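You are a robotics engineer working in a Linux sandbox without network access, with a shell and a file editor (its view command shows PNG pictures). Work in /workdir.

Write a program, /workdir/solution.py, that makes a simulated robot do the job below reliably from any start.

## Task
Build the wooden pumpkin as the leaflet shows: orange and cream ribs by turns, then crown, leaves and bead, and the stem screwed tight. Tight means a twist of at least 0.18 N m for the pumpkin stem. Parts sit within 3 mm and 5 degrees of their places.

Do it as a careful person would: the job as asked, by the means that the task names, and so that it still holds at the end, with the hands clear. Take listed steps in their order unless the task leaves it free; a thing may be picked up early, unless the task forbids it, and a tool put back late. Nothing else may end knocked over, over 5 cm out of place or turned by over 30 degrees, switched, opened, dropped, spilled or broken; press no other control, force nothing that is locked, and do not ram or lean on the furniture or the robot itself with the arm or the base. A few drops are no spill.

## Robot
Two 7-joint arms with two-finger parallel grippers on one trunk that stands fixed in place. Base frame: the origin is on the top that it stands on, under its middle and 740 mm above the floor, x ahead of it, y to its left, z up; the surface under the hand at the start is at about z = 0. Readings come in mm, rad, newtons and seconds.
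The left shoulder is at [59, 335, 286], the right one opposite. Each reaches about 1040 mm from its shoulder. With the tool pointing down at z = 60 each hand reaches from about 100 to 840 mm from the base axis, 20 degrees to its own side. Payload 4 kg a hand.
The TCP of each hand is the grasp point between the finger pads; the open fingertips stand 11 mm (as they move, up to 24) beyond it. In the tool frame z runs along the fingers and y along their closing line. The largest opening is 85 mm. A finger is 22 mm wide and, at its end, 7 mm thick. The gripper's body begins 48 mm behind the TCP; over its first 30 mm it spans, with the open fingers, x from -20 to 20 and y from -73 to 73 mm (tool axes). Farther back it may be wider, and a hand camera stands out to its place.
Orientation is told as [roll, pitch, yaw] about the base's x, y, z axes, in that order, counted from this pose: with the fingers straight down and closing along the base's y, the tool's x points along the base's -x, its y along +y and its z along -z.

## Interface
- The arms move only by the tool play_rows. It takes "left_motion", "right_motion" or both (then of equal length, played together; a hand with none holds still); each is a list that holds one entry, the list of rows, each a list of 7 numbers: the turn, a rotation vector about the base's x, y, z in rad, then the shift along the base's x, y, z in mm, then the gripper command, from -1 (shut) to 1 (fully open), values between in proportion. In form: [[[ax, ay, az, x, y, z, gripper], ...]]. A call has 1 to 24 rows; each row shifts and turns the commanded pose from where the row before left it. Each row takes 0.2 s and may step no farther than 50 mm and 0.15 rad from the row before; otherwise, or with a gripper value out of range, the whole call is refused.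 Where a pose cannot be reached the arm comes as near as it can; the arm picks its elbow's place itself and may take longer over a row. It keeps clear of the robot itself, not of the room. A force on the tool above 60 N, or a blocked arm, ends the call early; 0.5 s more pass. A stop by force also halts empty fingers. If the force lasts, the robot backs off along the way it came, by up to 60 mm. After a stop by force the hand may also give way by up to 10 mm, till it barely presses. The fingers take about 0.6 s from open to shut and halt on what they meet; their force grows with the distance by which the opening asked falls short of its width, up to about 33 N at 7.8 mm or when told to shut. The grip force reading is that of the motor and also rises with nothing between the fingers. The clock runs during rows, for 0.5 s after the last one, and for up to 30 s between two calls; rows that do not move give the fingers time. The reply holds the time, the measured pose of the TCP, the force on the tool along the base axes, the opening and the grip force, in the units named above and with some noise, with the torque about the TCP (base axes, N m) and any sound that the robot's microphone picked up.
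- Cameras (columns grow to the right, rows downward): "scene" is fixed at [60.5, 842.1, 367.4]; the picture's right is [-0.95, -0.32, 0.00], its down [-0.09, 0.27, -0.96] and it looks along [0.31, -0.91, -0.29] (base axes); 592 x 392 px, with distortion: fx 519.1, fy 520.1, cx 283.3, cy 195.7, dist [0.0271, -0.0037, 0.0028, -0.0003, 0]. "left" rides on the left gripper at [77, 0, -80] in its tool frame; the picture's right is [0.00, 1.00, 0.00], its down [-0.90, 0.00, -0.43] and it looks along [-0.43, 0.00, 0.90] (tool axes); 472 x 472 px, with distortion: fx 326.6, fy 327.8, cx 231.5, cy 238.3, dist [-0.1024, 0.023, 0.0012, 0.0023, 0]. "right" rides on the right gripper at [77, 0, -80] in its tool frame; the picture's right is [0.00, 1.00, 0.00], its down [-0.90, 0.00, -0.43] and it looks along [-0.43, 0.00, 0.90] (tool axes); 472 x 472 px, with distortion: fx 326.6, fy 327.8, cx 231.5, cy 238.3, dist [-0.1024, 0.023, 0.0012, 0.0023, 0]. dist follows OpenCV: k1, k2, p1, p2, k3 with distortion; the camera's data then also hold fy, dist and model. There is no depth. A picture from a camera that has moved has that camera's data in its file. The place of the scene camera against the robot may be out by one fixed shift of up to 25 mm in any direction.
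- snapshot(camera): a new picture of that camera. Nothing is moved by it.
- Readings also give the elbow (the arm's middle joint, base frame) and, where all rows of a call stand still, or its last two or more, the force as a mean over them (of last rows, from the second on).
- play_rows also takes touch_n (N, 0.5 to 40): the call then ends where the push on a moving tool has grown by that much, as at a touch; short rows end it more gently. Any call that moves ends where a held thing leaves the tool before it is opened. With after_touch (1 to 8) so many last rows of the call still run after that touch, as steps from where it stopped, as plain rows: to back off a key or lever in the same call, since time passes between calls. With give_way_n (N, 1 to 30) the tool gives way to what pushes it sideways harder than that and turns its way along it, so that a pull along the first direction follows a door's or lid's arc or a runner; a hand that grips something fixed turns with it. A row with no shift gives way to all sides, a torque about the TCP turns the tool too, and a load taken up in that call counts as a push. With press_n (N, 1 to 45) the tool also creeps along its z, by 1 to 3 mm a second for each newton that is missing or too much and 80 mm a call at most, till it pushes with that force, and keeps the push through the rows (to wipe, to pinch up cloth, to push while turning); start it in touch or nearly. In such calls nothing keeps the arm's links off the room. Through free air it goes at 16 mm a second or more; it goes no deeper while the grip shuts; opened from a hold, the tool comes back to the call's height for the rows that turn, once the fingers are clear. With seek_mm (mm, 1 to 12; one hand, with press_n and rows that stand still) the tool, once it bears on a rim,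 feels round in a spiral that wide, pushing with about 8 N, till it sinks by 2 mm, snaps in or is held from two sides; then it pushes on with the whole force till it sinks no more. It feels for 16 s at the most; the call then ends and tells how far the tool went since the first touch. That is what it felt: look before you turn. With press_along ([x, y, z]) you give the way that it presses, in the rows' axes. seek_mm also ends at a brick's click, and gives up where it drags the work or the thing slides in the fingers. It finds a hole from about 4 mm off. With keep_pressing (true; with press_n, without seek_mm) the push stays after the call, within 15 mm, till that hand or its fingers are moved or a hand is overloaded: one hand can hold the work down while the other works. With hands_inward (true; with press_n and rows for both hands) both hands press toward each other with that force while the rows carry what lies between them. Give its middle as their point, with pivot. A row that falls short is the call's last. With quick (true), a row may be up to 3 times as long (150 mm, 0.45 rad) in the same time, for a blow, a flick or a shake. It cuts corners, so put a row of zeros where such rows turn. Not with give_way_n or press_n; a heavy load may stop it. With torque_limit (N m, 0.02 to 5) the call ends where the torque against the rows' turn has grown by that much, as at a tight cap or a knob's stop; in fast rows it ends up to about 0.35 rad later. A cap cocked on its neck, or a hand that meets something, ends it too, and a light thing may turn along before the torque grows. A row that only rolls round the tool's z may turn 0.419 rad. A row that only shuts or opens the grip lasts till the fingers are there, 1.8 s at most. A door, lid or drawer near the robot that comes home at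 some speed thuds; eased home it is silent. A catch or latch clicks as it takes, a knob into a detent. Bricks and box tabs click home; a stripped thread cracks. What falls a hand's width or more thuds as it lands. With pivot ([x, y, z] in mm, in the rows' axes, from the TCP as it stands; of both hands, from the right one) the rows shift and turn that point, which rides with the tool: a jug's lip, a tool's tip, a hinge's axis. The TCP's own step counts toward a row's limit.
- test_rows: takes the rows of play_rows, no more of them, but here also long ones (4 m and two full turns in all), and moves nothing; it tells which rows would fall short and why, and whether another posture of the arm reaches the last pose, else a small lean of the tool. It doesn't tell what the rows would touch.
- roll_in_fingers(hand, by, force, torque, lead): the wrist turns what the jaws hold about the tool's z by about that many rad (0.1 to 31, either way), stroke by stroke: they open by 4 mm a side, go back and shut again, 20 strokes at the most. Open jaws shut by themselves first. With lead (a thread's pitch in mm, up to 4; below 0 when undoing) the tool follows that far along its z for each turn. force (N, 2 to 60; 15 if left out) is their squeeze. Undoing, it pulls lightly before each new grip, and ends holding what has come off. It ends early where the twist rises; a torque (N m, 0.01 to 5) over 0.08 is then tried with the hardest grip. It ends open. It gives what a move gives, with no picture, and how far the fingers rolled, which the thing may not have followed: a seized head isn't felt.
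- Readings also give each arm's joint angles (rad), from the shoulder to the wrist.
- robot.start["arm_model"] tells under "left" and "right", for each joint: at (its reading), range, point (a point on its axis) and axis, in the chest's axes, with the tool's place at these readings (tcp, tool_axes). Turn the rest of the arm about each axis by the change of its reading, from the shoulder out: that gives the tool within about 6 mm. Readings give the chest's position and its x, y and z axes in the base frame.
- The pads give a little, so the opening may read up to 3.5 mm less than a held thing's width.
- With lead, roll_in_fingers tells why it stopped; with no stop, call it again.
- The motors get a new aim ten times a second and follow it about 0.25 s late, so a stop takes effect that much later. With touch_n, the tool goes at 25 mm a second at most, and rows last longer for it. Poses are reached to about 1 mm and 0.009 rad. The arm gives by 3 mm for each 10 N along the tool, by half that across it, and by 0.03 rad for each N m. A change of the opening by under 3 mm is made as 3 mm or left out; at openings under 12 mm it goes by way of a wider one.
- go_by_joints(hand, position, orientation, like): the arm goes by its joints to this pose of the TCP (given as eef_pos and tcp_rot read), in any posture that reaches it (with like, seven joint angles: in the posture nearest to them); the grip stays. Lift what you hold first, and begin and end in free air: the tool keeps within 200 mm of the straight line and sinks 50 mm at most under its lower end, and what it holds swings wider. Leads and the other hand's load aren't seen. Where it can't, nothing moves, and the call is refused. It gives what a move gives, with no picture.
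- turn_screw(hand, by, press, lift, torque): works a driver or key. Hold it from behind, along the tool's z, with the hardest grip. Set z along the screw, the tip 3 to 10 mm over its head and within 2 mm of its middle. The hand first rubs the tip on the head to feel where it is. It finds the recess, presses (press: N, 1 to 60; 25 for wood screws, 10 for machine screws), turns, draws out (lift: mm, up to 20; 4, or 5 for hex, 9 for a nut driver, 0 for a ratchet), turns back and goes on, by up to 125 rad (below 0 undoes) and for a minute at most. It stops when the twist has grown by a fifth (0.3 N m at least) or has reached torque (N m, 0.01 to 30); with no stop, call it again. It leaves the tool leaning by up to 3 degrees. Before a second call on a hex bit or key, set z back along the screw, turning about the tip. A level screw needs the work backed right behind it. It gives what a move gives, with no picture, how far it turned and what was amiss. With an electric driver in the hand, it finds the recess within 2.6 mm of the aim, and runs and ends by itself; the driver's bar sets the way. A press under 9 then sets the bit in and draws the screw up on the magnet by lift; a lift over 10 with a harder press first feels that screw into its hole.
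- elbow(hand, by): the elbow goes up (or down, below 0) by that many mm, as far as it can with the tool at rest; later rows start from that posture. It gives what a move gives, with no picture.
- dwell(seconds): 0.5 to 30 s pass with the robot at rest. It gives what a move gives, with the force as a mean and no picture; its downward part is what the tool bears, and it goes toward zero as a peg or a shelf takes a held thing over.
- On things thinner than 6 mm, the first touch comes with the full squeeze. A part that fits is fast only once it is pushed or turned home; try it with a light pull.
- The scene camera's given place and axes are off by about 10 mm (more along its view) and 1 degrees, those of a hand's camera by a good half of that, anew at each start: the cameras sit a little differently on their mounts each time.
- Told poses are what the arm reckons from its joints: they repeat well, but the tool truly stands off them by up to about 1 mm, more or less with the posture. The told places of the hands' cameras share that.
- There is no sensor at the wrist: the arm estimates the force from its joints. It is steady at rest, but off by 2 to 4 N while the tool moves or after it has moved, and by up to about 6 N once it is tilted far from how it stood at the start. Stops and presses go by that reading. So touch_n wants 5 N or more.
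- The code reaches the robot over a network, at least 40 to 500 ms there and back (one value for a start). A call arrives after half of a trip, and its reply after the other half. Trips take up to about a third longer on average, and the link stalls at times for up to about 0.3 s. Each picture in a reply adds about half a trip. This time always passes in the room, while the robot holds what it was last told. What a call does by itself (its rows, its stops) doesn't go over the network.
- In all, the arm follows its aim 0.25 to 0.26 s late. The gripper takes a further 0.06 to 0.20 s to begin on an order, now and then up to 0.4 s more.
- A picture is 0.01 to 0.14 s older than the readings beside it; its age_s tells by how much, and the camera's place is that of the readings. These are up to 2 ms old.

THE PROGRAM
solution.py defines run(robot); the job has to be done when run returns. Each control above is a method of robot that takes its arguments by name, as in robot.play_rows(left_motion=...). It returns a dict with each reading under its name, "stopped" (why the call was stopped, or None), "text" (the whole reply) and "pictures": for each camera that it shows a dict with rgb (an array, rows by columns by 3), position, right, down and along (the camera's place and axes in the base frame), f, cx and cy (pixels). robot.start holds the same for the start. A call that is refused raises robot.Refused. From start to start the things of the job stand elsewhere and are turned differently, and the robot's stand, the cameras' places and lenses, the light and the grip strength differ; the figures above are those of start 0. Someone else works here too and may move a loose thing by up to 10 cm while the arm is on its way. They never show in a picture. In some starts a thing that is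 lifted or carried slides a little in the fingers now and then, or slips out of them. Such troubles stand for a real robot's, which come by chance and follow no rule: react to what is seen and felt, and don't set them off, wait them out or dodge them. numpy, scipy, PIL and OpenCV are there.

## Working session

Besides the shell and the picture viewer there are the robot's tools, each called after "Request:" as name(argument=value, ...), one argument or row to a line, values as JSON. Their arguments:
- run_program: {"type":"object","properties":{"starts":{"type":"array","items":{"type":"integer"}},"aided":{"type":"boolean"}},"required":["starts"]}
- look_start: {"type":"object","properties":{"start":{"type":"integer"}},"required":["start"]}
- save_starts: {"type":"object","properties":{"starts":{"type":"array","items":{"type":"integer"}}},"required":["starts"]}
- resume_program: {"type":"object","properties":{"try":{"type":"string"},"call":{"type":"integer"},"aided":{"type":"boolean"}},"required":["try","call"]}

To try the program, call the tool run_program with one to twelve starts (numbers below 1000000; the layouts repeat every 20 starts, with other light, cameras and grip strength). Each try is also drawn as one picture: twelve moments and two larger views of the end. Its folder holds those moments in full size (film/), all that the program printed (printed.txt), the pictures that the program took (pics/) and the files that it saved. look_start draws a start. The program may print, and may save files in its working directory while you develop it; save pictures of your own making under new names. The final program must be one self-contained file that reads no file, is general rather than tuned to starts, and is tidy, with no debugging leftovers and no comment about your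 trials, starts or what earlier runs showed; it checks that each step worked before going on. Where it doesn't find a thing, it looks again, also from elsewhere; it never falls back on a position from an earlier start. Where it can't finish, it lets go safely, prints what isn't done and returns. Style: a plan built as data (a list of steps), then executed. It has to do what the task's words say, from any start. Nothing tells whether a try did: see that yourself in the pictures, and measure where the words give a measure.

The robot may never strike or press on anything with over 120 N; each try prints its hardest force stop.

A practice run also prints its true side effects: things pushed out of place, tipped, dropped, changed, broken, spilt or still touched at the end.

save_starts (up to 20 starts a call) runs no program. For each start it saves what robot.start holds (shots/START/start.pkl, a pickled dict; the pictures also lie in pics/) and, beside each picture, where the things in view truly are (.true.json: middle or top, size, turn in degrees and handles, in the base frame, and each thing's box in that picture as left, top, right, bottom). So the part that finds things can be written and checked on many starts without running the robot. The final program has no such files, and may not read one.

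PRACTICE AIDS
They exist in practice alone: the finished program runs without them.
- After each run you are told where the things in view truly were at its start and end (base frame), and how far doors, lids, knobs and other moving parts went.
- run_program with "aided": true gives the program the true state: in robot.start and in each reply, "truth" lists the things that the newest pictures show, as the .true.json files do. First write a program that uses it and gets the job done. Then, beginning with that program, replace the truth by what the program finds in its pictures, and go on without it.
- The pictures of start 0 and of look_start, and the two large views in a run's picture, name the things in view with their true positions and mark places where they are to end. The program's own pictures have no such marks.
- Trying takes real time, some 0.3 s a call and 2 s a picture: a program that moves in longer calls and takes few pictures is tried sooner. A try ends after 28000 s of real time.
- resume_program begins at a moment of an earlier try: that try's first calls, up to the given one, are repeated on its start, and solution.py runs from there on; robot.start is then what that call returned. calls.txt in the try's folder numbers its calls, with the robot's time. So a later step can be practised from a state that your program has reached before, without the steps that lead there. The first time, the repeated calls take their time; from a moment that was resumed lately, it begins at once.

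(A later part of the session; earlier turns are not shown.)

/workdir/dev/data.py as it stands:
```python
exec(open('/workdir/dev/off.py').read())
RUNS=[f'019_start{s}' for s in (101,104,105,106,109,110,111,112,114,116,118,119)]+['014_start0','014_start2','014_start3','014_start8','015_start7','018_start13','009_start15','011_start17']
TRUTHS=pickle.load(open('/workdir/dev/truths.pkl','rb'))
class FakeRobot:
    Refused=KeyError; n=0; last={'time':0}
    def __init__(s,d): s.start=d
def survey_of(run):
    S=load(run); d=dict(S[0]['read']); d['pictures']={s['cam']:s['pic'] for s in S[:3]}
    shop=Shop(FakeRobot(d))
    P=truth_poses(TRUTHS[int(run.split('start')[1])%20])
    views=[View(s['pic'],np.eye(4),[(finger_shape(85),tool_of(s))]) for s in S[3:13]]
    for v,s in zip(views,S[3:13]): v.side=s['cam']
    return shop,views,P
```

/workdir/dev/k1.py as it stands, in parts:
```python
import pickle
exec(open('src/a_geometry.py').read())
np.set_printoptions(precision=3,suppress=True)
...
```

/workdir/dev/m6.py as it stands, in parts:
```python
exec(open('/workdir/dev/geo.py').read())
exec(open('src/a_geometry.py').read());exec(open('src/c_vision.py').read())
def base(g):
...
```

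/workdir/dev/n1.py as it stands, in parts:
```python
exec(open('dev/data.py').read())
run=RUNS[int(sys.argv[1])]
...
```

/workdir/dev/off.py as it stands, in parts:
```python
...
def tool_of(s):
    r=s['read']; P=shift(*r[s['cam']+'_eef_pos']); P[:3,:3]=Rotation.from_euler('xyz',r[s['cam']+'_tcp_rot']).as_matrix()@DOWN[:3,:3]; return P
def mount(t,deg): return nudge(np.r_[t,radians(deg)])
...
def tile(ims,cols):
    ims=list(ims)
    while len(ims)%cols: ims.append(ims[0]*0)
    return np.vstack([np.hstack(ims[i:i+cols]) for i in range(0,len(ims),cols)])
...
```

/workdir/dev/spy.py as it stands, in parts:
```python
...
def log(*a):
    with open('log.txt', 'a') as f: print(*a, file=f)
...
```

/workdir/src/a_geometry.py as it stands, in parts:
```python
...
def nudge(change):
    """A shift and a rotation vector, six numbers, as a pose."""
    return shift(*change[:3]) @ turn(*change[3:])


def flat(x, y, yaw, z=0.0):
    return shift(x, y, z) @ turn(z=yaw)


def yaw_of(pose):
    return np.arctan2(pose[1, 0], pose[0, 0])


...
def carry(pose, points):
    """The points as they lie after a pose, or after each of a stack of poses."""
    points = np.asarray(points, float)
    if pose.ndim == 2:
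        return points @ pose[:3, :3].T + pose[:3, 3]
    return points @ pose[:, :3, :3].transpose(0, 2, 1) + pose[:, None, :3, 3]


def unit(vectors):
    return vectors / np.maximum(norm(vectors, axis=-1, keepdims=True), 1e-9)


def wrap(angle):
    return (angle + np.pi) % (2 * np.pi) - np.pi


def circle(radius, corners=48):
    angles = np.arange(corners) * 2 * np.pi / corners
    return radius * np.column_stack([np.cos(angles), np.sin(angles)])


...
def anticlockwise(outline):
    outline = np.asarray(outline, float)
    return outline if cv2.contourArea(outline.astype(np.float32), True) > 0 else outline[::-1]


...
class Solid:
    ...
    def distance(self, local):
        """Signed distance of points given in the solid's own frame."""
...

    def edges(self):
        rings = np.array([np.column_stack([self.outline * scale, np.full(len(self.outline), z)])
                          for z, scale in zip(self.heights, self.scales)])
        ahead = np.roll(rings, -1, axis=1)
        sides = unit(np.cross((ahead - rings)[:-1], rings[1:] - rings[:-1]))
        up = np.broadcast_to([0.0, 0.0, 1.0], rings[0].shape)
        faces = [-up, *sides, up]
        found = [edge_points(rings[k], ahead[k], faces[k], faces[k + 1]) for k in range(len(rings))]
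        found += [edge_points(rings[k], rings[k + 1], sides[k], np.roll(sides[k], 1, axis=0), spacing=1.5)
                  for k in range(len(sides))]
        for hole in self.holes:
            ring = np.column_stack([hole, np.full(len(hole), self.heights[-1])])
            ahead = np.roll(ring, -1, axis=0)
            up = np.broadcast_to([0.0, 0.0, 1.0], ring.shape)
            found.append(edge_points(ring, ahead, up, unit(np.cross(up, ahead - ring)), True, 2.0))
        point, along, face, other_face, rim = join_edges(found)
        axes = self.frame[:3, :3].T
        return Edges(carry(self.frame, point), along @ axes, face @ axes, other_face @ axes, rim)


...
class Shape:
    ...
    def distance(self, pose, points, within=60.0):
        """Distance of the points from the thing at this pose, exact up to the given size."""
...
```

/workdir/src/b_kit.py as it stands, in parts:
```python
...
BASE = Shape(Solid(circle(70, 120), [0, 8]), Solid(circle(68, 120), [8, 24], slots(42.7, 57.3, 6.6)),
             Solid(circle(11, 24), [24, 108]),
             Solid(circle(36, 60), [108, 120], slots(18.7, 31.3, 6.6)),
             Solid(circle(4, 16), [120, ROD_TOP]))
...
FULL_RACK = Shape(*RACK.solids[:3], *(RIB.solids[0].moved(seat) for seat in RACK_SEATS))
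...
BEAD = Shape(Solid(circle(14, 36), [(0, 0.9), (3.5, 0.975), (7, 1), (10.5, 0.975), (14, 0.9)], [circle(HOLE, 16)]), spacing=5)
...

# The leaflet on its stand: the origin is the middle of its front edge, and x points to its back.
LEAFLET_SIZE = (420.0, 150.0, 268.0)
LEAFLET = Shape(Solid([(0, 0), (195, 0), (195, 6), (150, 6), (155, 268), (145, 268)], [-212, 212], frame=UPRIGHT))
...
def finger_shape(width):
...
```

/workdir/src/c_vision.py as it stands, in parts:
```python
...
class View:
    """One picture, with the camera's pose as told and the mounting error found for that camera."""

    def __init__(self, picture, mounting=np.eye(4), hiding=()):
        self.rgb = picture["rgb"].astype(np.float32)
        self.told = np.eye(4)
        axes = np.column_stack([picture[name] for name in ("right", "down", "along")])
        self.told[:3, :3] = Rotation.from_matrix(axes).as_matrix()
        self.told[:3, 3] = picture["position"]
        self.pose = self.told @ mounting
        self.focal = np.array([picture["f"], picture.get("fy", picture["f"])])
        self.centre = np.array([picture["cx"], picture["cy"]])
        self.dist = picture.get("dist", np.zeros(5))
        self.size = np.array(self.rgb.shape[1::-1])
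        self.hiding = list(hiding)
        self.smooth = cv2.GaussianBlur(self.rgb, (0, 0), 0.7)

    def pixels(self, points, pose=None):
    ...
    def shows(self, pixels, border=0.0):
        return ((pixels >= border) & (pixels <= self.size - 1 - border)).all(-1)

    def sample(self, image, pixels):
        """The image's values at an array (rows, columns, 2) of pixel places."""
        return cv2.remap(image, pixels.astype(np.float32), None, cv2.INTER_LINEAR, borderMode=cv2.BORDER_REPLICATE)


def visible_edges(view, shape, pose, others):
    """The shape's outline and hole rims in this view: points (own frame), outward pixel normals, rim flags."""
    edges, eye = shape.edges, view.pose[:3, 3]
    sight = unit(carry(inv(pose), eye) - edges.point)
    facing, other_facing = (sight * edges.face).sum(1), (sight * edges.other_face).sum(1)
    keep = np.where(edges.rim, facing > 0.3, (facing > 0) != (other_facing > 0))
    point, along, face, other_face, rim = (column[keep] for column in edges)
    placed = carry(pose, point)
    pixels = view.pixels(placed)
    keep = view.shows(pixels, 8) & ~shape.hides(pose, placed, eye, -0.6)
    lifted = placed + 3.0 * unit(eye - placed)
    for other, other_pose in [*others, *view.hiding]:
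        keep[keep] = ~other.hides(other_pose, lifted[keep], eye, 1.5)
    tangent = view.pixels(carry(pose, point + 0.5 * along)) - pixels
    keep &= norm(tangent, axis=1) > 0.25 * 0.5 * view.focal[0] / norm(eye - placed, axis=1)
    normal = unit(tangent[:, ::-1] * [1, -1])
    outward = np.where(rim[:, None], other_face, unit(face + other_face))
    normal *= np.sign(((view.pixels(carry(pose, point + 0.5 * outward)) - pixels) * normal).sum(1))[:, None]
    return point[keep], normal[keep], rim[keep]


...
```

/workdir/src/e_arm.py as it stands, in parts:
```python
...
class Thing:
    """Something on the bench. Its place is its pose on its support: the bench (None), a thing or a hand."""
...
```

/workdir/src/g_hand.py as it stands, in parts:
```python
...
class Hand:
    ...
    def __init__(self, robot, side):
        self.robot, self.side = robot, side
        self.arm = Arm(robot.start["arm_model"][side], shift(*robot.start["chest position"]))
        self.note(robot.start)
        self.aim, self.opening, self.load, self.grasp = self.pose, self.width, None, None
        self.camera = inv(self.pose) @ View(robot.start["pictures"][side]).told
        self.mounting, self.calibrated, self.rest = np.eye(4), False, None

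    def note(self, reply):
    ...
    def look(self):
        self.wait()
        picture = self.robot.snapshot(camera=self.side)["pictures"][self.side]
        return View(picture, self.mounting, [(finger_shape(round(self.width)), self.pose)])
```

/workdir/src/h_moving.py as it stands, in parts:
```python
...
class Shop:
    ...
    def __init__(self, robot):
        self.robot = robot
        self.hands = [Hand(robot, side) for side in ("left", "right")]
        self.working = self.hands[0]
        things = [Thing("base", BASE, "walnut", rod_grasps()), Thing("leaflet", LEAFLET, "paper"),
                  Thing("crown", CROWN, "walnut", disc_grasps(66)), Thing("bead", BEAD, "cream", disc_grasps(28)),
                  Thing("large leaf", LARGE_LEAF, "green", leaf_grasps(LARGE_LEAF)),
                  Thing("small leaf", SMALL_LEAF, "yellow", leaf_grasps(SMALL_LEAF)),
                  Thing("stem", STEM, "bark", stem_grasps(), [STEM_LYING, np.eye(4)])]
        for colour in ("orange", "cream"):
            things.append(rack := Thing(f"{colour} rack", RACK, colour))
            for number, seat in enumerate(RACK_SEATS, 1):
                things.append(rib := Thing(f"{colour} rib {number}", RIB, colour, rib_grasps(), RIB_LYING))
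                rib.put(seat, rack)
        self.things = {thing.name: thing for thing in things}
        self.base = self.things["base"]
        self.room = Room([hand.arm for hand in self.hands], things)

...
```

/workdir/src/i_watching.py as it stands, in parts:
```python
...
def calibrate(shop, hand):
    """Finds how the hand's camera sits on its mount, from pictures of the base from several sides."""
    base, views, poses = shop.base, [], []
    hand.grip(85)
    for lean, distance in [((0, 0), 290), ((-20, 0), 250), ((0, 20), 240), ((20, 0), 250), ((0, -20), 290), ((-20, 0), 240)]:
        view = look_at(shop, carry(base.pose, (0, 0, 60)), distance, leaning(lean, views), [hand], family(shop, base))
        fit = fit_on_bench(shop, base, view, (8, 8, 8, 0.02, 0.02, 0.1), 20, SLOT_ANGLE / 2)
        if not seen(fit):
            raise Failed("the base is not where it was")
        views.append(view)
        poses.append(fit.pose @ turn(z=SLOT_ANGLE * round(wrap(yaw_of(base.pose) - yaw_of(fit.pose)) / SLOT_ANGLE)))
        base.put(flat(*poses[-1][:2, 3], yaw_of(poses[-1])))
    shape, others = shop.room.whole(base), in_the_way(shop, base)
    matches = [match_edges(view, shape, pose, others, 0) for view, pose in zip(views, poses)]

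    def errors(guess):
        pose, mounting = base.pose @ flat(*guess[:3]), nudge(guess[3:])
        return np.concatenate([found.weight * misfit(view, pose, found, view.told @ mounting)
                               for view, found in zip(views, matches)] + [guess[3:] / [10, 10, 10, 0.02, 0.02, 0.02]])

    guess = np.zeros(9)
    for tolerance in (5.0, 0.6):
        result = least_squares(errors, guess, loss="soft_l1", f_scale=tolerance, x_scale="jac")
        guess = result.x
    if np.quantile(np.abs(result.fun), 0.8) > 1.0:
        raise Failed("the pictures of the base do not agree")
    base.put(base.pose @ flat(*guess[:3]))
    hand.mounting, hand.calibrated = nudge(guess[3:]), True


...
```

View /tmp/a.png

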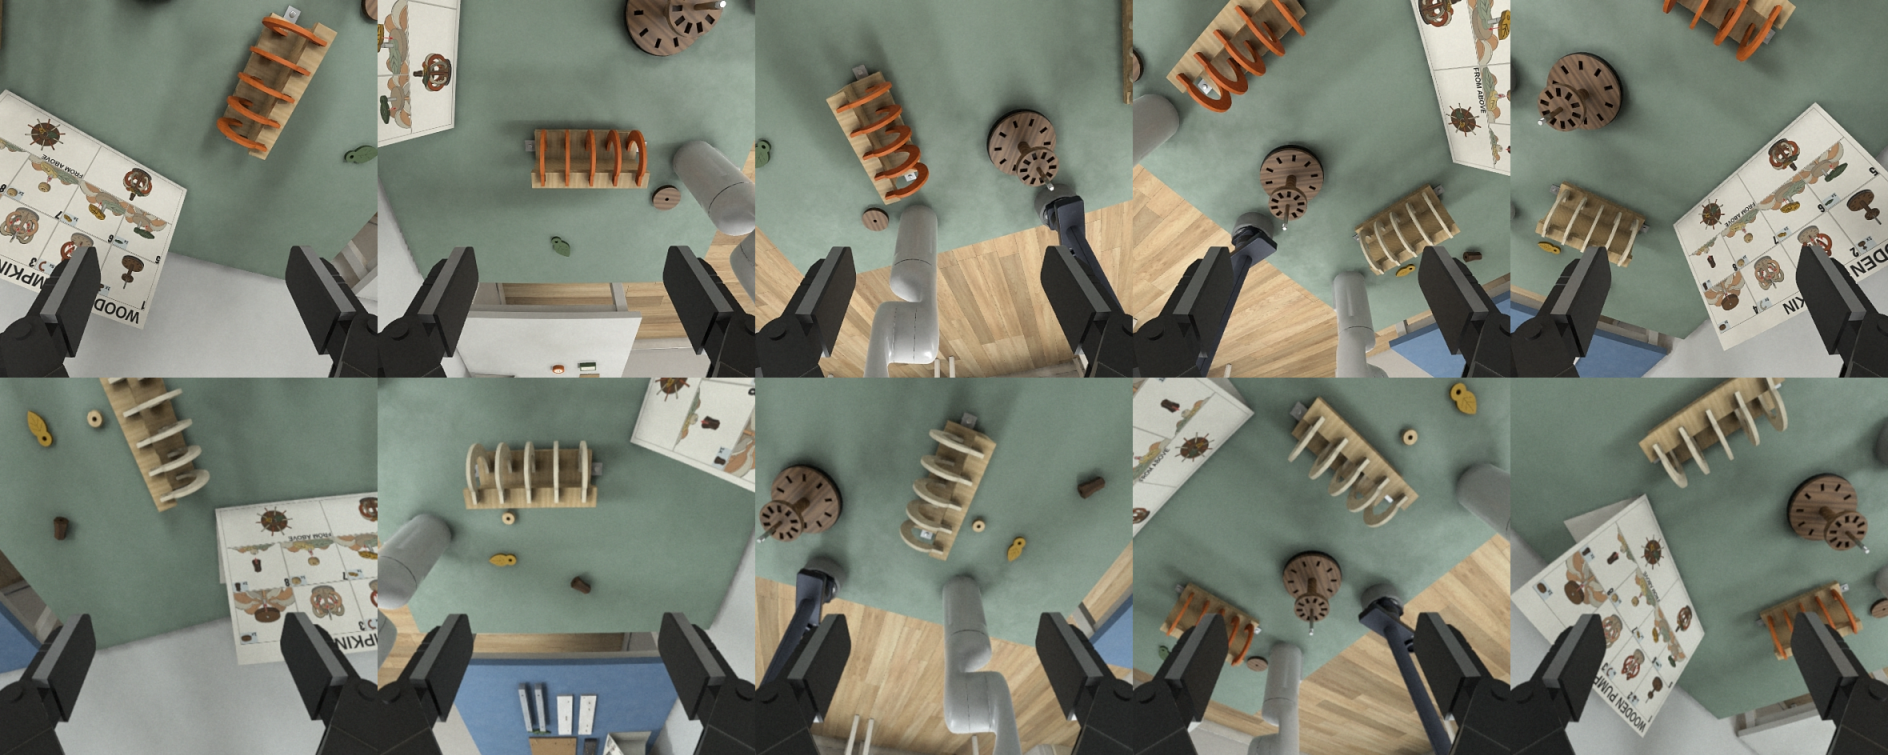

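```bash
cd /workdir; export OMP_NUM_THREADS=1; timeout 500 python dev/c1.py 2>&1 | tail -52
```

```text
019_start101 left [-0.1  -0.12] bright 129 139 144 142 130 
019_start101 right [-0.13 -0.11] bright 122 138 136 128 125 
019_start104 left [-0.09 -0.12] bright 130 138 143 133 127 
019_start104 right [-0.09 -0.14] bright 121 141 133 125 128 
019_start105 left [-0.1  -0.05] bright 131 122 134 125 120 
019_start105 right [-0.12 -0.06] bright 111 122 119 111 105 
019_start106 left [-0.1  -0.09] bright 127 114 117 128 123 
019_start106 right [-0.11 -0.1 ] bright 184 185 190 163 167 
019_start109 left [-0.17 -0.02] bright 108 121 119 118 117 
019_start109 right [-0.13 -0.04] bright 129 117 127 122 125 
019_start110 left [-0.18 -0.05] bright 131 130 124 113 116 
019_start110 right [-0.1  -0.08] bright 125 120 128 123 123 
019_start111 left [-0.08 -0.1 ] bright 113 127 119 119 111 
019_start111 right [-0.13 -0.09] bright 120 133 125 127 126 
019_start112 left [-0.06 -0.16] bright 99 113 110 120 105 
019_start112 right [-0.06 -0.16] bright 96 113 114 108 103 
019_start114 left [-0.17 -0.09] bright 103 110 114 104 113 
019_start114 right [-0.08 -0.15] bright 108 112 110 100 104 
019_start116 left [-0.09 -0.15] bright 139 150 159 138 123 
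019_start116 right [-0.09 -0.14] bright 164 156 174 178 163 
019_start118 left [-0.13 -0.08] bright 119 109 120 110 98 
019_start118 right [-0.12 -0.07] bright 104 106 100 106 107 
019_start119 left [-0.12 -0.11] bright 115 98 116 111 107 
019_start119 right [-0.04 -0.18] bright 129 133 138 126 129 
014_start0 left [-0.04 -0.18] bright 127 123 131 115 125 
014_start0 right [-0.03 -0.18] bright 128 119 125 125 115 
014_start2 left [-0.08 -0.14] bright 111 132 111 119 126 
014_start2 right [-0.03 -0.17] bright 92 97 100 94 98 
014_start3 left [-0.06 -0.13] bright 105 100 100 107 98 
014_start3 right [-0.04 -0.14] bright 94 93 99 104 107 
014_start8 left [-0.13 -0.1 ] bright 97 111 110 103 111 
014_start8 right [-0.1  -0.13] bright 104 109 112 108 101 
015_start7 left [-0.07 -0.11] bright 98 116 121 118 130 
015_start7 right [-0.07 -0.12] bright 133 134 132 123 119 
018_start13 left [-0.14 -0.03] bright 108 99 119 103 108 
018_start13 right [-0.13 -0.01] bright 112 137 144 128 130 
009_start15 left [-0.1  -0.11] bright 95 101 98 97 93 
009_start15 right [-0.1  -0.11] bright 99 114 112 115 104 
011_start17 left [-0.13 -0.07] bright 123 124 125 122 113 
011_start17 right [-0.09 -0.1 ] bright 103 106 110 104 112 
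table        98216 view medians q5/50/95 [-0.01 -0.01  0.   -0.    0.01  0.01 -0.01  0.    0.01]  pixels q20/80 [-0.02  0.   -0.    0.02 -0.12  0.1 ]
leaflet      4494 view medians q5/50/95 [0.1  0.12 0.13 0.03 0.05 0.07 0.2  0.46 0.55]  pixels q20/80 [ 0.11  0.16 -0.02  0.06  0.07  0.52]
crown        5867 view medians q5/50/95 [ 0.24  0.29  0.36 -0.21 -0.08 -0.02 -0.72 -0.25 -0.01]  pixels q20/80 [ 0.25  0.35 -0.2  -0.04 -0.56 -0.07]
large leaf   4147 view medians q5/50/95 [-0.06 -0.04 -0.02 -0.19 -0.15 -0.11 -0.53 -0.33 -0.14]  pixels q20/80 [-0.06 -0.03 -0.18 -0.12 -0.45 -0.19]
rack         8856 view medians q5/50/95 [ 0.21  0.26  0.34 -0.26 -0.2  -0.15 -0.61 -0.28  0.2 ]  pixels q20/80 [ 0.22  0.29 -0.24 -0.16 -0.5   0.14]
orange rib   36587 view medians q5/50/95 [ 0.3   0.66  0.88 -0.73 -0.46 -0.19 -1.1  -0.6  -0.24]  pixels q20/80 [ 0.36  0.78 -0.64 -0.24 -0.97 -0.34]
base         12112 view medians q5/50/95 [ 0.26  0.32  0.37 -0.21 -0.12 -0.04 -0.72 -0.51 -0.27]  pixels q20/80 [ 0.28  0.36 -0.19 -0.06 -0.83 -0.32]
cream rib    50449 view medians q5/50/95 [ 0.11  0.17  0.26 -0.22 -0.08 -0.02 -0.54 -0.07  0.31]  pixels q20/80 [ 0.15  0.22 -0.15 -0.03 -0.37  0.23]
bead         7580 view medians q5/50/95 [ 0.09  0.22  0.24 -0.17 -0.14 -0.08 -0.28  0.06  0.26]  pixels q20/80 [ 0.13  0.24 -0.18 -0.08 -0.3   0.25]
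small leaf   6605 view medians q5/50/95 [ 0.22  0.31  0.34 -0.77 -0.62 -0.38 -0.2   0.06  0.21]  pixels q20/80 [ 0.26  0.34 -0.72 -0.46 -0.1   0.16]
stem         7521 view medians q5/50/95 [ 0.2   0.3   0.34 -0.17 -0.11 -0.02 -0.97 -0.75 -0.39]  pixels q20/80 [ 0.22  0.34 -0.16 -0.04 -0.91 -0.55]
```

```bash
cd /workdir; python - <<'E'
import re
p='src/c_vision.py'; s=open(p).read()
s=s.replace('''    """One picture, with the camera's pose as told and the mounting error found for that camera."""

    def __init__(self, picture, mounting=np.eye(4), hiding=()):
        self.rgb = picture["rgb"].astype(np.float32)
''','''    """One picture of a hand's camera. Its pose is the told one, corrected by how the camera sits on its mount."""

    def __init__(self, picture, hand):
        self.rgb, self.hand = picture["rgb"].astype(np.float32), hand
''')
s=s.replace('''        self.pose = self.told @ mounting
''','')
s=s.replace('''        self.hiding = list(hiding)
        self.smooth = cv2.GaussianBlur(self.rgb, (0, 0), 0.7)
''','''        self.fingers = finger_shape(round(hand.width)), hand.pose
        self.smooth = cv2.GaussianBlur(self.rgb, (0, 0), 0.7)

    @property
    def pose(self):
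        return self.told @ self.hand.mounting
''')
s=s.replace("[*others, *view.hiding]","[*others, view.fingers]")
open(p,'w').write(s)
p='src/g_hand.py'; s=open(p).read()
s=s.replace('''View(robot.start["pictures"][side]).told
        self.mounting, self.calibrated, self.rest = np.eye(4), False, None''','''View(robot.start["pictures"][side], self).told
        self.mounting, self.tint, self.rest = np.eye(4), None, None''')
s=s.replace('''        picture = self.robot.snapshot(camera=self.side)["pictures"][self.side]
        return View(picture, self.mounting, [(finger_shape(round(self.width)), self.pose)])''','''        return View(self.robot.snapshot(camera=self.side)["pictures"][self.side], self)''')
open(p,'w').write(s)
p='src/i_watching.py'; s=open(p).read()
s=s.replace("hand.mounting, hand.calibrated = nudge(guess[3:]), True","hand.mounting = nudge(guess[3:])")
open(p,'w').write(s)
p='src/h_moving.py'; s=open(p).read()
s=s.replace('Thing("bead", BEAD, "cream"','Thing("bead", BEAD, "beech"')
open(p,'w').write(s)
p='dev/data.py'; s=open(p).read()
s=s.replace('''    views=[View(s['pic'],np.eye(4),[(finger_shape(85),tool_of(s))]) for s in S[3:13]]
    for v,s in zip(views,S[3:13]): v.side=s['cam']
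    return shop,views,P''','''    return shop,[view_of(shop,s) for s in S[3:13]],P
def view_of(shop,s):
    h=shop.hands[s['cam']=='right']; h.note({**s['read'],'stopped':None}); return View(s['pic'],h)''')
open(p,'w').write(s)
E
cat > src/d_finding.py <<'E'


# ------------------------------------------------------------------ finding things by colour, as seen from above

# Colours against that of the bench top (see shades), each with how far it strays.
COLOURS = {
    "bench": ((0.0, 0.0, -0.15), (0.035, 0.04, 0.45)),
    "paper": ((0.13, 0.04, 0.4), (0.06, 0.07, 0.3)),
    "walnut": ((0.3, -0.1, -0.42), (0.08, 0.1, 0.4)),
    "bark": ((0.3, -0.11, -0.75), (0.1, 0.1, 0.35)),
    "beech": ((0.23, -0.16, 0.0), (0.07, 0.08, 0.45)),
    "cream": ((0.17, -0.08, 0.05), (0.05, 0.07, 0.45)),
    "orange": ((0.72, -0.52, -0.6), (0.2, 0.22, 0.5)),
    "yellow": ((0.3, -0.6, 0.0), (0.1, 0.2, 0.4)),
    "green": ((-0.04, -0.16, -0.35), (0.04, 0.05, 0.3)),
}
CELL = 4.0
GRID = np.stack(np.meshgrid(np.arange(-500, 1000, CELL), np.arange(-1000, 1000, CELL), [0.0]), -1)[:, :, 0]


def shades(view):
    """For each pixel the logarithms of red over green, of blue over green, and of green."""
    red, green, blue = np.log(view.smooth + 4).transpose(2, 0, 1)
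    return np.dstack([red - green, blue - green, green])


def bench_tint(views):
    """The shade of the bench top in one camera's pictures: what prevails in front of the robot."""
    points, samples = GRID[norm(GRID - (300, 0, 0), axis=-1) < 250], []
    for view in views:
        pixels = view.pixels(points)
        samples.append(view.sample(shades(view), pixels[None])[0][view.shows(pixels)])
    samples = np.vstack(samples)
    tint = np.median(samples, 0)
    for _ in range(4):
        tint = np.median(samples[norm((samples - tint)[:, :2], axis=1) < 0.08], 0)
    return tint


def colour_votes(view, colours, known):
    """For each pixel up to 1 for these colours, down to -1 for the bench top, and 0 for anything else or known."""
    shade = shades(view) - view.hand.tint
    likeness = [np.exp(-0.25 * (((shade - middle) / spread) ** 2).sum(-1) ** 2 / 4)
                for middle, spread in map(COLOURS.get, ("bench", *colours))]
    votes = (np.max(likeness[1:], 0, initial=0) if colours else 0) - likeness[0]
    for shape, pose in known:
        outline = cv2.convexHull(np.int32(view.pixels(carry(pose, shape.points))))
        if outline.min() > -1000:
            cv2.fillConvexPoly(votes, outline, 0)
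    return votes


def from_above(views, votes, height):
    """What the pictures' votes come to over each cell of the grid, at this height. Near pictures count more."""
    points, total, weight = GRID + (0, 0, height), 0.0, 0.1
    for view, image in zip(views, votes):
        pixels = view.pixels(points)
        vote = view.sample(image, pixels) * view.shows(pixels) * (500 / norm(points - view.pose[:3, 3], axis=-1)) ** 2
        total, weight = total + vote, weight + np.abs(vote)
    return np.float32(total / weight)


def spot(views, shape, colours, restings, known, allowed=1.0):
    """The pose on the bench where the shape is most of its colours and has most bench round it, with a score up to 1."""
    votes = [colour_votes(view, colours, known) for view in views]
    level, best = lru_cache(partial(from_above, views, votes)), (0.0, np.eye(4))
    for resting in restings:
        points = carry(resting, shape.points)
        reach, top = norm(points[:, :2], axis=1).max(), points[:, 2].max()
        gap = 2 + 0.06 * top
        half = int((reach + 3 * gap + 8) / CELL) + 1
        cells = CELL * np.stack(np.meshgrid(*[np.arange(-half, half + 1)] * 2, [0]), -1)[:, :, 0]
        heights = np.arange(min(10, top / 2), top, 30)
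        distances = np.array([shape.distance(resting, cells + (0, 0, z)) for z in heights])
        ring = np.abs(distances.min(0) - 2 * gap - 4) < gap + 4
        stencils = np.float32([-1.0 * ring / ring.sum(), *((distances < 0) / (distances < 0).sum())])
        for yaw in range(0, 360, 360 if shape in ROUND else 4 if reach > 60 else 10):
            matrix = cv2.getRotationMatrix2D((half, half), -yaw, 1)
            around, *layers = (cv2.filter2D(level(z), -1, cv2.warpAffine(stencil, matrix, stencil.shape))
                               for z, stencil in zip([0, *heights], stencils))
            score = np.sqrt(np.maximum(around, 0) * np.maximum(sum(layers), 0)) * allowed
            if score.max() > best[0]:
                best = score.max(), flat(*GRID.reshape(-1, 3)[score.argmax(), :2], radians(yaw)) @ resting
    return best
E
sed -i 's/^# The leaflet on its stand/ROUND = (BASE, CROWN, BEAD)\n\n# The leaflet on its stand/' src/b_kit.py
cat > dev/n2.py <<'E'
exec(open('dev/data.py').read())
for i in map(int,sys.argv[1:]):
    run=RUNS[i]; shop,views,P=survey_of(run); T=shop.things
    for h in shop.hands: h.tint=bench_tint([v for v in views if v.hand is h])
    known=[]; out=[]; t0=time.time()
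    for n,shape,cols in [('orange rack',FULL_RACK,('orange','beech')),('cream rack',FULL_RACK,('cream','beech')),('base',BASE,('walnut',)),('leaflet',LEAFLET,('paper',))]+[(n,T[n].shape,(T[n].colour,)) for n in ('crown','large leaf','small leaf','bead','stem')]:
        sc,p=spot(views,shape,cols,T[n].restings[:1],known); known.append((shape,p))
        d=(carry(p,shape.middle)-carry(P[n],shape.middle))[:2] if n in P else np.array([np.nan]*2); a=np.degrees(wrap(yaw_of(p)-yaw_of(P[n]))) if n in P and shape not in ROUND else 0
        out.append(f'{n[:7]} {sc:.2f} {norm(d):3.0f} {a:4.0f}')
    print(run[4:],' | '.join(out),round(time.time()-t0),flush=True)
E
export OMP_NUM_THREADS=1; (timeout 550 python dev/n2.py 0 1 2 3 4 5 6 7 8 9 > /tmp/o1 2>&1 &  timeout 550 python dev/n2.py 10 11 12 13 14 15 16 17 18 19 > /tmp/o2 2>&1; wait); cat /tmp/o1 /tmp/o2
```

```text
start101 orange  0.68 487 -178 | cream r 0.56 480  178 | base 0.86   4    0 | leaflet 0.52  21    9 | crown 0.67   7    0 | large l 0.73   9   -1 | small l 0.68   1   -1 | bead 0.61   1    0 | stem 0.73   3    1 24
start104 orange  0.57 481  178 | cream r 0.60 511    2 | base 0.83   4    0 | leaflet 0.46 nan    0 | crown 0.66   4    0 | large l 0.58   8   -4 | small l 0.57   3  -19 | bead 0.55  90    0 | stem 0.40 599  -14 23
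start105 orange  0.59 477  178 | cream r 0.60 963   -2 | base 0.95   7    0 | leaflet 0.47 nan    0 | crown 0.42 310    0 | large l 0.60  14    3 | small l 0.68   3    2 | bead 0.76   4    0 | stem 0.83   3   -3 22
start106 orange  0.58 478 -180 | cream r 0.60 478 -180 | base 0.91   2    0 | leaflet 0.42 nan    0 | crown 0.77   3    0 | large l 0.63  12  -10 | small l 0.56   8  168 | bead 0.78  14    0 | stem 0.46  11  158 21
start109 orange  0.58 481  178 | cream r 0.50 438  -50 | base 0.83  11    0 | leaflet 0.47 766   96 | crown 0.61  12    0 | large l 0.23 558 -173 | small l 0.75   4   11 | bead 0.74 344    0 | stem 0.60   4   -4 22
start110 orange  0.60 475  179 | cream r 0.57 481  175 | base 0.86   7    0 | leaflet 0.59   4    1 | crown 0.66  14    0 | large l 0.44  24    1 | small l 0.68   6  175 | bead 0.57   9    0 | stem 0.56 1133  154 22
start111 orange  0.68 nan    0 | cream r 0.52 606  138 | base 0.86   5    0 | leaflet 0.40 nan    0 | crown 0.70   2    0 | large l 0.73   2   -5 | small l 0.64   7 -175 | bead 0.68  76    0 | stem 0.43   6   -2 21
start112 orange  0.69   6   -2 | cream r 0.51 288 -146 | base 0.92   1    0 | leaflet 0.44  13   -9 | crown 0.91   3    0 | large l 0.80   2    2 | small l 0.65  13   -4 | bead 0.35 541    0 | stem 0.43  14   34 22
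start114 orange  0.65 483  178 | cream r 0.55 484  178 | base 0.84   4    0 | leaflet 0.46  22    4 | crown 0.67   4    0 | large l 0.60   7    7 | small l 0.70   1   -5 | bead 0.66   1    0 | stem 0.70   6   -2 22
start116 orange  0.59 485  174 | cream r 0.58 974   -2 | base 0.93   3    0 | leaflet 0.41 722   80 | crown 0.53   6    0 | large l 0.42  17   42 | small l 0.82   4    8 | bead 0.74   2    0 | stem 0.84   4   -2 19
start118 orange  0.64 478  179 | cream r 0.53 469  175 | base 0.94   7    0 | leaflet 0.45  33    4 | crown 0.73   4    0 | large l 0.43  22    7 | small l 0.81   1   -9 | bead 0.76   3    0 | stem 0.86   2   -1 24
start119 orange  0.57   7    0 | cream r 0.53   6   -4 | base 0.88   7    0 | leaflet 0.39 nan    0 | crown 0.65  12    0 | large l 0.60   9 -167 | small l 0.69  10   -8 | bead 0.46 123    0 | stem 0.49 1004  -35 23
start0 orange  0.61 483  178 | cream r 0.54 624  130 | base 0.88   7    0 | leaflet 0.53  13   -2 | crown 0.69   3    0 | large l 0.45  11   -4 | small l 0.76   6    0 | bead 0.83   4    0 | stem 0.73  12   -8 21
start2 orange  0.65 487 -178 | cream r 0.55 480  178 | base 0.94   3    0 | leaflet 0.48  27   -6 | crown 0.78   5    0 | large l 0.71   4    4 | small l 0.81  11 -174 | bead 0.92   8    0 | stem 0.90   7    5 21
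start3 orange  0.62   5    2 | cream r 0.50 726  -34 | base 0.87   6    0 | leaflet 0.49 nan    0 | crown 0.75   2    0 | large l 0.68   2    0 | small l 0.67   5    1 | bead 0.50   8    0 | stem 0.68   9    4 23
start8 orange  0.59 481  178 | cream r 0.55 482 -174 | base 0.90   6    0 | leaflet 0.50 nan    0 | crown 0.72  11    0 | large l 0.20 517  136 | small l 0.68   3   -4 | bead 0.65   4    0 | stem 0.68   5 -162 22
start7 orange  0.63   5    1 | cream r 0.56   5   -7 | base 0.87  17    0 | leaflet 0.55 nan    0 | crown 0.77   2    0 | large l 0.82   1    1 | small l 0.70   5   -1 | bead 0.68   6    0 | stem 0.70  12 -158 21
start13 orange  0.62 481  178 | cream r 0.54 302  166 | base 0.87  12    0 | leaflet 0.52 683   94 | crown 0.41  19    0 | large l 0.24 1670  -57 | small l 0.72   4  179 | bead 0.67   3    0 | stem 0.70   0   -2 21
start15 orange  0.60  11    1 | cream r 0.52 591   17 | base 0.87   9    0 | leaflet 0.51  12   -3 | crown 0.68   2    0 | large l 0.72   2    3 | small l 0.48  22    1 | bead 0.44 176    0 | stem 0.48 236   58 22
start17 orange  0.63 475  179 | cream r 0.54 475  175 | base 0.96   5    0 | leaflet 0.57 nan    0 | crown 0.73   2    0 | large l 0.00 701   18 | small l 0.74   3   -1 | bead 0.70 252    0 | stem 0.57 1248   26 21
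```

```bash
cd /workdir; cat > dev/n3.py <<'E'
exec(open('dev/data.py').read())
run=RUNS[int(sys.argv[1])]; shop,views,P=survey_of(run)
for h in shop.hands: h.tint=bench_tint([v for v in views if v.hand is h])
ims=[]
for a in sys.argv[2:]:
    c,z=a.split(':'); m=from_above(views,[colour_votes(v,c.split('+'),[]) for v in views],float(z))
    im=cv2.cvtColor(np.uint8(127.5+127*m),cv2.COLOR_GRAY2BGR)
    for n,p in P.items():
        q=carry(p,shop.things[n].shape.middle); cv2.circle(im,(int((q[0]+500)/4),int((q[1]+1000)/4)),1,(0,0,255),-1)
    im=np.ascontiguousarray(im[::-1]); cv2.putText(im,a,(5,15),0,.5,(0,255,0)); ims.append(im)
cv2.imwrite('/tmp/a.png',tile(ims,4))
E
export OMP_NUM_THREADS=1; timeout 100 python dev/n3.py 4 orange:110 cream:110 beech:10 paper:10 walnut:6 green:4 bark:10 yellow:4
```

```text
(no output)
```

View /tmp/a.png

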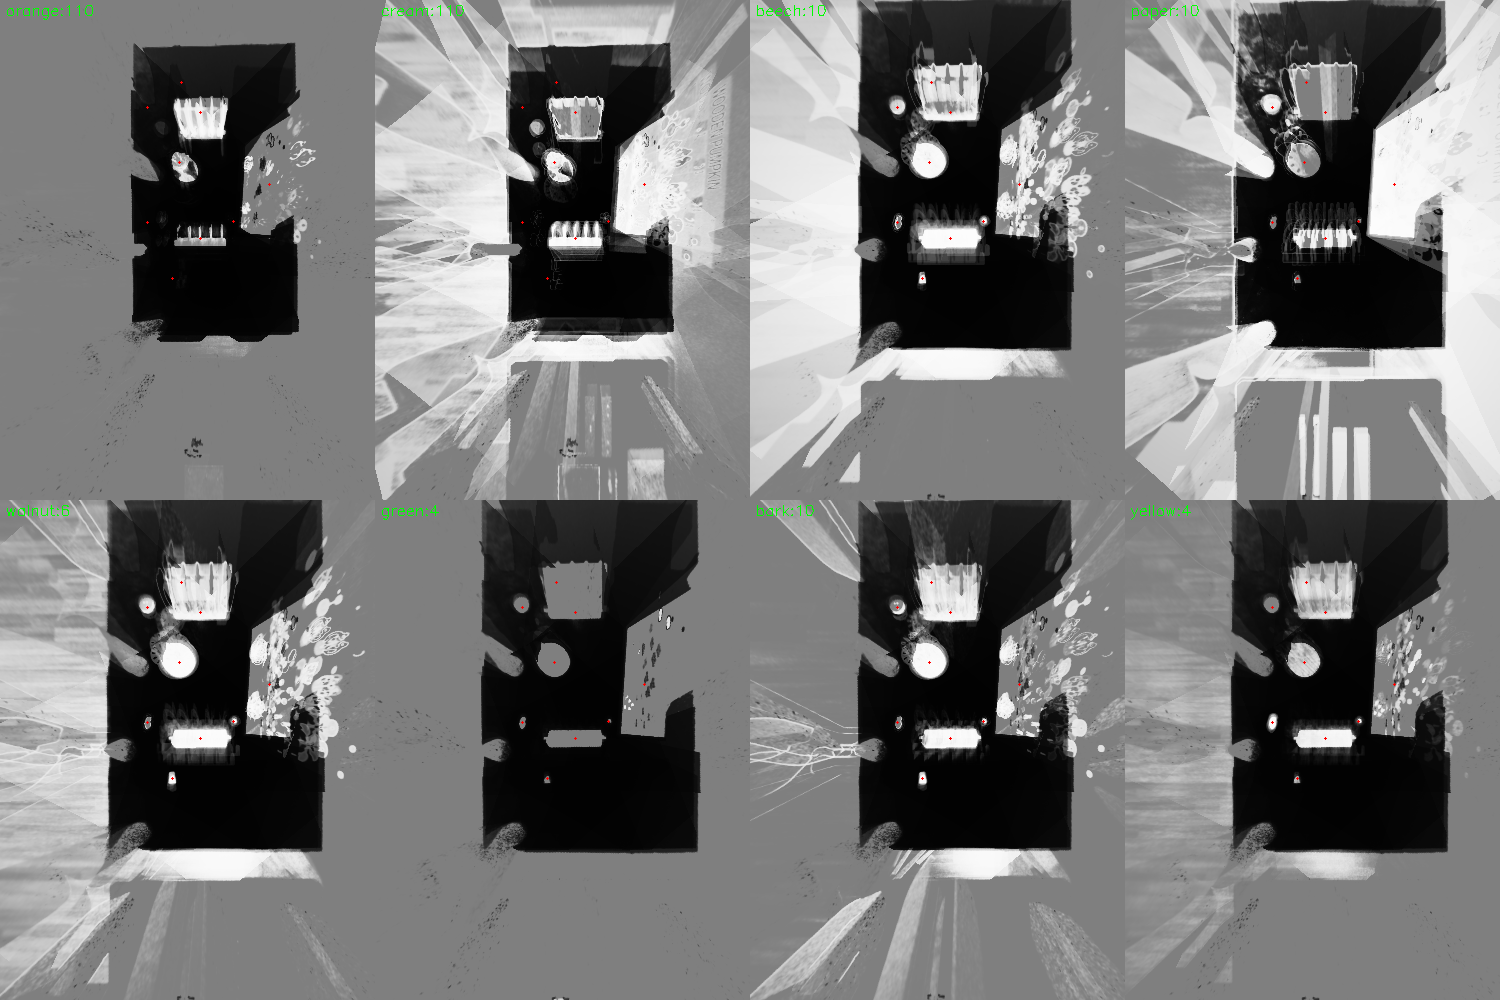

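```bash
cd /workdir; python - <<'E'
p='src/d_finding.py'; s=open(p).read()
a=s.index('def colour_votes'); b=s.index('def spot')
s=s[:a]+'''def colour_votes(view, colours, known):
    """For each pixel a vote (1: one of these colours, -1: the bench top) and its weight, nil where a known thing is."""
    shade = shades(view) - view.hand.tint
    bench, *others = [np.exp(-(((shade - middle) / spread) ** 2).sum(-1) ** 2 / 16)
                      for middle, spread in map(COLOURS.get, ("bench", *colours))]
    vote = np.max(others, 0) - bench
    votes = np.float32(np.dstack([vote, 0.3 + 0.7 * np.abs(vote)]))
    for shape, pose in [*known, view.fingers]:
        for solid in shape.solids:
            corners = view.pixels(carry(pose, solid.corners))
            if corners.min() > -1000:
                cv2.fillConvexPoly(votes, cv2.convexHull(np.int32(corners)), (0, 0))
    return votes


def from_above(views, votes, height):
    """What the votes come to over each cell of the grid at this height, and their weight. Near pictures count more."""
    points, total = GRID + (0, 0, height), np.zeros((2, *GRID.shape[:2]), np.float32)
    for view, image in zip(views, votes):
        pixels = view.pixels(points)
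        nearness = view.shows(pixels) * (500 / norm(points - view.pose[:3, 3], axis=-1)) ** 2
        total += nearness * view.sample(image, pixels).transpose(2, 0, 1)
    return total[0] / (total[1] + 0.1), total[1]


def bench_outline(views):
    """The corners of the bench top, as far as these pictures show it."""
    bare = from_above(views, [colour_votes(view, ["paper"], []) for view in views], 0)[0] < -0.5
    bare = cv2.morphologyEx(np.uint8(bare), cv2.MORPH_OPEN, np.ones((11, 11)))
    largest = max(cv2.findContours(bare, cv2.RETR_EXTERNAL, cv2.CHAIN_APPROX_SIMPLE)[0], key=cv2.contourArea)
    return cv2.boxPoints(cv2.minAreaRect(largest)) * CELL + GRID[0, 0, :2]


def depth_within(corners, points):
    """How far points lie inside a convex outline."""
    corners = anticlockwise(corners)
    inward = unit(np.roll(corners, -1, 0) - corners)[:, ::-1] * [-1, 1]
    return (points[..., :2] @ inward.T - (corners * inward).sum(1)).min(-1)


'''+s[b:]
s=s.replace("cv2.filter2D(level(z), -1,","cv2.filter2D(level(z)[0], -1,")
open(p,'w').write(s)
p='src/a_geometry.py'; s=open(p).read()
s=s.replace('''    def edges(self):
        rings = np.array([np.column_stack([self.outline * scale, np.full(len(self.outline), z)])
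                          for z, scale in zip(self.heights, self.scales)])
''','''    def rings(self):
        return np.array([np.column_stack([self.outline * scale, np.full(len(self.outline), z)])
                         for z, scale in zip(self.heights, self.scales)])

    @property
    def corners(self):
        return carry(self.frame, self.rings().reshape(-1, 3))

    def edges(self):
        rings = self.rings()
''')
open(p,'w').write(s)
E
cat > dev/n2.py <<'E'
exec(open('dev/data.py').read())
for i in map(int,sys.argv[1:]):
    run=RUNS[i]; shop,views,P=survey_of(run); T=shop.things
    for h in shop.hands: h.tint=bench_tint([v for v in views if v.hand is h])
    B=bench_outline(views); allowed=depth_within(B,GRID)>0
    u=P['orange rack'][:3,1] if 'orange rack' in P else -P['cream rack'][:3,1]; mid=P['cream rack'][:3,3]+P['cream rack'][:3,0]*290.5; v=np.cross((0,0,1),u)
    U=(B-mid[:2])@u[:2]; V=(B-mid[:2])@v[:2]
    known=[]; out=[]; t0=time.time()
    for n,shape,cols in [('leaflet',LEAFLET,('paper',)),('base',BASE,('walnut',)),('orange rack',FULL_RACK,('orange',)),('cream rack',FULL_RACK,('cream','beech'))]+[(n,T[n].shape,(T[n].colour,)) for n in ('crown','large leaf','small leaf','bead','stem')]:
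        sc,p=spot(views,shape,cols,T[n].restings[:1],known,allowed); known.append((shape,p))
        d=(carry(p,shape.middle)-carry(P[n],shape.middle))[:2] if n in P else np.array([np.nan]*2); a=np.degrees(wrap(yaw_of(p)-yaw_of(P[n]))) if n in P and shape not in ROUND else 0
        out.append(f'{n[:3]} {sc:.2f} {norm(d):3.0f} {a:4.0f}')
    print(f'{run[9:]:3s}',np.sort(U).round(),np.sort(V)[[0,3]].round(),'|'.join(out),round(time.time()-t0),flush=True)
E
cat > dev/par.sh <<'E'
export OMP_NUM_THREADS=1; (timeout 560 python $1 0 1 2 3 4 5 6 7 8 9 > /tmp/o1 2>&1 &  timeout 560 python $1 10 11 12 13 14 15 16 17 18 19 > /tmp/o2 2>&1; wait); cat /tmp/o1 /tmp/o2
E
sh dev/par.sh dev/n2.py
```

```text
101 [-366. -345.  463.  485.] [-698.  710.] lea 0.50  21    9|bas 0.83   4    0|ora 0.50   5   -2|cre 0.61   7    2|cro 0.62   7    0|lar 0.71   9   -1|sma 0.65   1   -1|bea 0.58   1    0|ste 0.69   3    1 25
104 [-364. -343.  466.  487.] [-700.  697.] lea 0.45 nan    0|bas 0.79   4    0|ora 0.54  23 -174|cre 0.52   8   -6|cro 0.58   4    0|lar 0.55   8   -4|sma 0.50   6  -19|bea 0.38  90    0|ste 0.32 438   56 27
105 [-359. -354.  466.  470.] [-696.  687.] lea 0.41 nan    0|bas 0.86   7    0|ora 0.49   8    2|cre 0.57 963   -2|cro 0.37  14    0|lar 0.59  14    3|sma 0.49   1   12|bea 0.73   4    0|ste 0.79   3   -3 25
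106 [-362. -362.  446.  446.] [-595.  680.] lea 0.37 nan    0|bas 0.87   2    0|ora 0.52   9    0|cre 0.55   4    0|cro 0.72   3    0|lar 0.59  12   -2|sma 0.52   8  168|bea 0.75  14    0|ste 0.46   5  128 25
109 [-368. -359.  476.  484.] [-698.  702.] lea 0.44  77   16|bas 0.79  11    0|ora 0.45   6   -2|cre 0.49   4   -2|cro 0.46   6    0|lar 0.01 495   31|sma 0.71   4   11|bea 0.58   4    0|ste 0.82   4   -4 25
110 [-381. -349.  448.  480.] [-715.  691.] lea 0.54   4    1|bas 0.82   7    0|ora 0.49  12   -1|cre 0.53   8   -1|cro 0.57  14    0|lar 0.39  22   -3|sma 0.62  12   -5|bea 0.53   7    0|ste 0.51   7    4 23
111 [-352. -352.  468.  468.] [-686.  283.] lea 0.39 nan    0|bas 0.82   5    0|ora 0.42 nan    0|cre 0.63   4    2|cro 0.27 310    0|lar 0.09 415  -93|sma 0.62   7 -175|bea 0.51  76    0|ste 0.40   6   -2 22
112 [-360. -360.  476.  476.] [-714.  698.] lea 0.42  13   -9|bas 0.88   1    0|ora 0.52   5   -2|cre 0.50  13    2|cro 0.86   3    0|lar 0.84   2    2|sma 0.65  14   -4|bea 0.47   7    0|ste 0.38  14   34 20
114 [-363. -358.  472.  476.] [-703.  701.] lea 0.44  12   -0|bas 0.81   4    0|ora 0.49   2    2|cre 0.59   7   -2|cro 0.62   4    0|lar 0.55   9   -1|sma 0.65   1   -5|bea 0.62   1    0|ste 0.68  10 -172 21
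116 [-356. -356.  468.  468.] [-692.  668.] lea 0.40  26   -8|bas 0.87   3    0|ora 0.46  11    6|cre 0.54 973   -2|cro 0.44   9    0|lar 0.39  20   42|sma 0.78   4    8|bea 0.61   2    0|ste 0.81   4   -2 22
118 [-360. -354.  472.  478.] [-699.  675.] lea 0.44  33    4|bas 0.90   7    0|ora 0.49   3    3|cre 0.58   6   -1|cro 0.66   4    0|lar 0.47  22   -1|sma 0.76   1   -9|bea 0.70   3    0|ste 0.84   2   -1 25
119 [-358. -358.  434.  434.] [-596.  684.] lea 0.36 nan    0|bas 0.83   7    0|ora 0.52   9    0|cre 0.54   2    0|cro 0.61  14    0|lar 0.51   9 -167|sma 0.59   9    2|bea 0.38 122    0|ste 0.30 460  -25 28
0   [-364. -364.  484.  484.] [-706.  722.] lea 0.50  13   -2|bas 0.84   7    0|ora 0.47   2    2|cre 0.54   2   -2|cro 0.64   3    0|lar 0.38  10   -0|sma 0.78   8    0|bea 0.73   2    0|ste 0.71  12   -8 25
2   [-363. -359.  480.  484.] [-712.  707.] lea 0.45  27   -6|bas 0.89   3    0|ora 0.48   5   -2|cre 0.58   9    2|cro 0.74   5    0|lar 0.66   4    4|sma 0.79  11 -174|bea 0.88   8    0|ste 0.88   7    5 25
3   [-356. -356.  476.  476.] [-694.  694.] lea 0.47 nan    0|bas 0.83   6    0|ora 0.55  21 -178|cre 0.49  11   -2|cro 0.71   2    0|lar 0.64   2    0|sma 0.61   5    1|bea 0.53   6    0|ste 0.71   7    4 25
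8   [-369. -360.  476.  485.] [-703.  701.] lea 0.41 nan    0|bas 0.86   6    0|ora 0.48   3   -2|cre 0.52   2   -2|cro 0.63  11    0|lar 0.00 424 -160|sma 0.64   3   -4|bea 0.62   4    0|ste 0.65   5 -162 23
7   [-358. -358.  480.  480.] [-418.  696.] lea 0.52 nan    0|bas 0.83  13    0|ora 0.53  18  177|cre 0.55   5   -3|cro 0.72   2    0|lar 0.80   1    1|sma 0.64   5   -1|bea 0.40 113    0|ste 0.46  11   52 22
13  [-369. -351.  466.  485.] [-699.  703.] lea 0.48   8    2|bas 0.75  12    0|ora 0.47   6    2|cre 0.54   2   -2|cro 0.44  19    0|lar 0.00 619 -173|sma 0.69   4  179|bea 0.64   3    0|ste 0.67   0   -2 20
15  [-388. -353.  450.  485.] [-692.  710.] lea 0.47   8   -3|bas 0.83   9    0|ora 0.53  19 -179|cre 0.46   4    1|cro 0.61   2    0|lar 0.67   2    3|sma 0.52  19   11|bea 0.31 303    0|ste 0.58  12  -12 20
17  [-368. -351.  290.  306.] [-546.  697.] lea 0.54 nan    0|bas 0.92   5    0|ora 0.50   3    3|cre 0.57   5   -1|cro 0.69   2    0|lar 0.00  62  -62|sma 0.70   3   -1|bea 0.63   4    0|ste 0.52 1245   26 21
```

```bash
cd /workdir; cat > dev/n3.py <<'E'
exec(open('dev/data.py').read())
ims=[]
for i in sys.argv[2:]:
    run=RUNS[int(i)]; shop,views,P=survey_of(run)
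    for h in shop.hands: h.tint=bench_tint([v for v in views if v.hand is h])
    c,z=sys.argv[1].split(':'); m=from_above(views,[colour_votes(v,c.split('+'),[]) for v in views],float(z))[0]
    im=cv2.cvtColor(np.uint8(127.5+127*m),cv2.COLOR_GRAY2BGR)
    for n,p in P.items():
        q=carry(p,shop.things[n].shape.middle); cv2.circle(im,(int((q[0]+500)/4),int((q[1]+1000)/4)),1,(0,0,255),-1)
    im=np.ascontiguousarray(im[::-1]); cv2.putText(im,run,(5,15),0,.5,(0,255,0)); ims.append(im)
cv2.imwrite('/tmp/a.png',tile(ims,4))
E
export OMP_NUM_THREADS=1; timeout 100 python dev/n3.py paper:0 19 16 6 3 11 2 9 4
```

```text
(no output)
```

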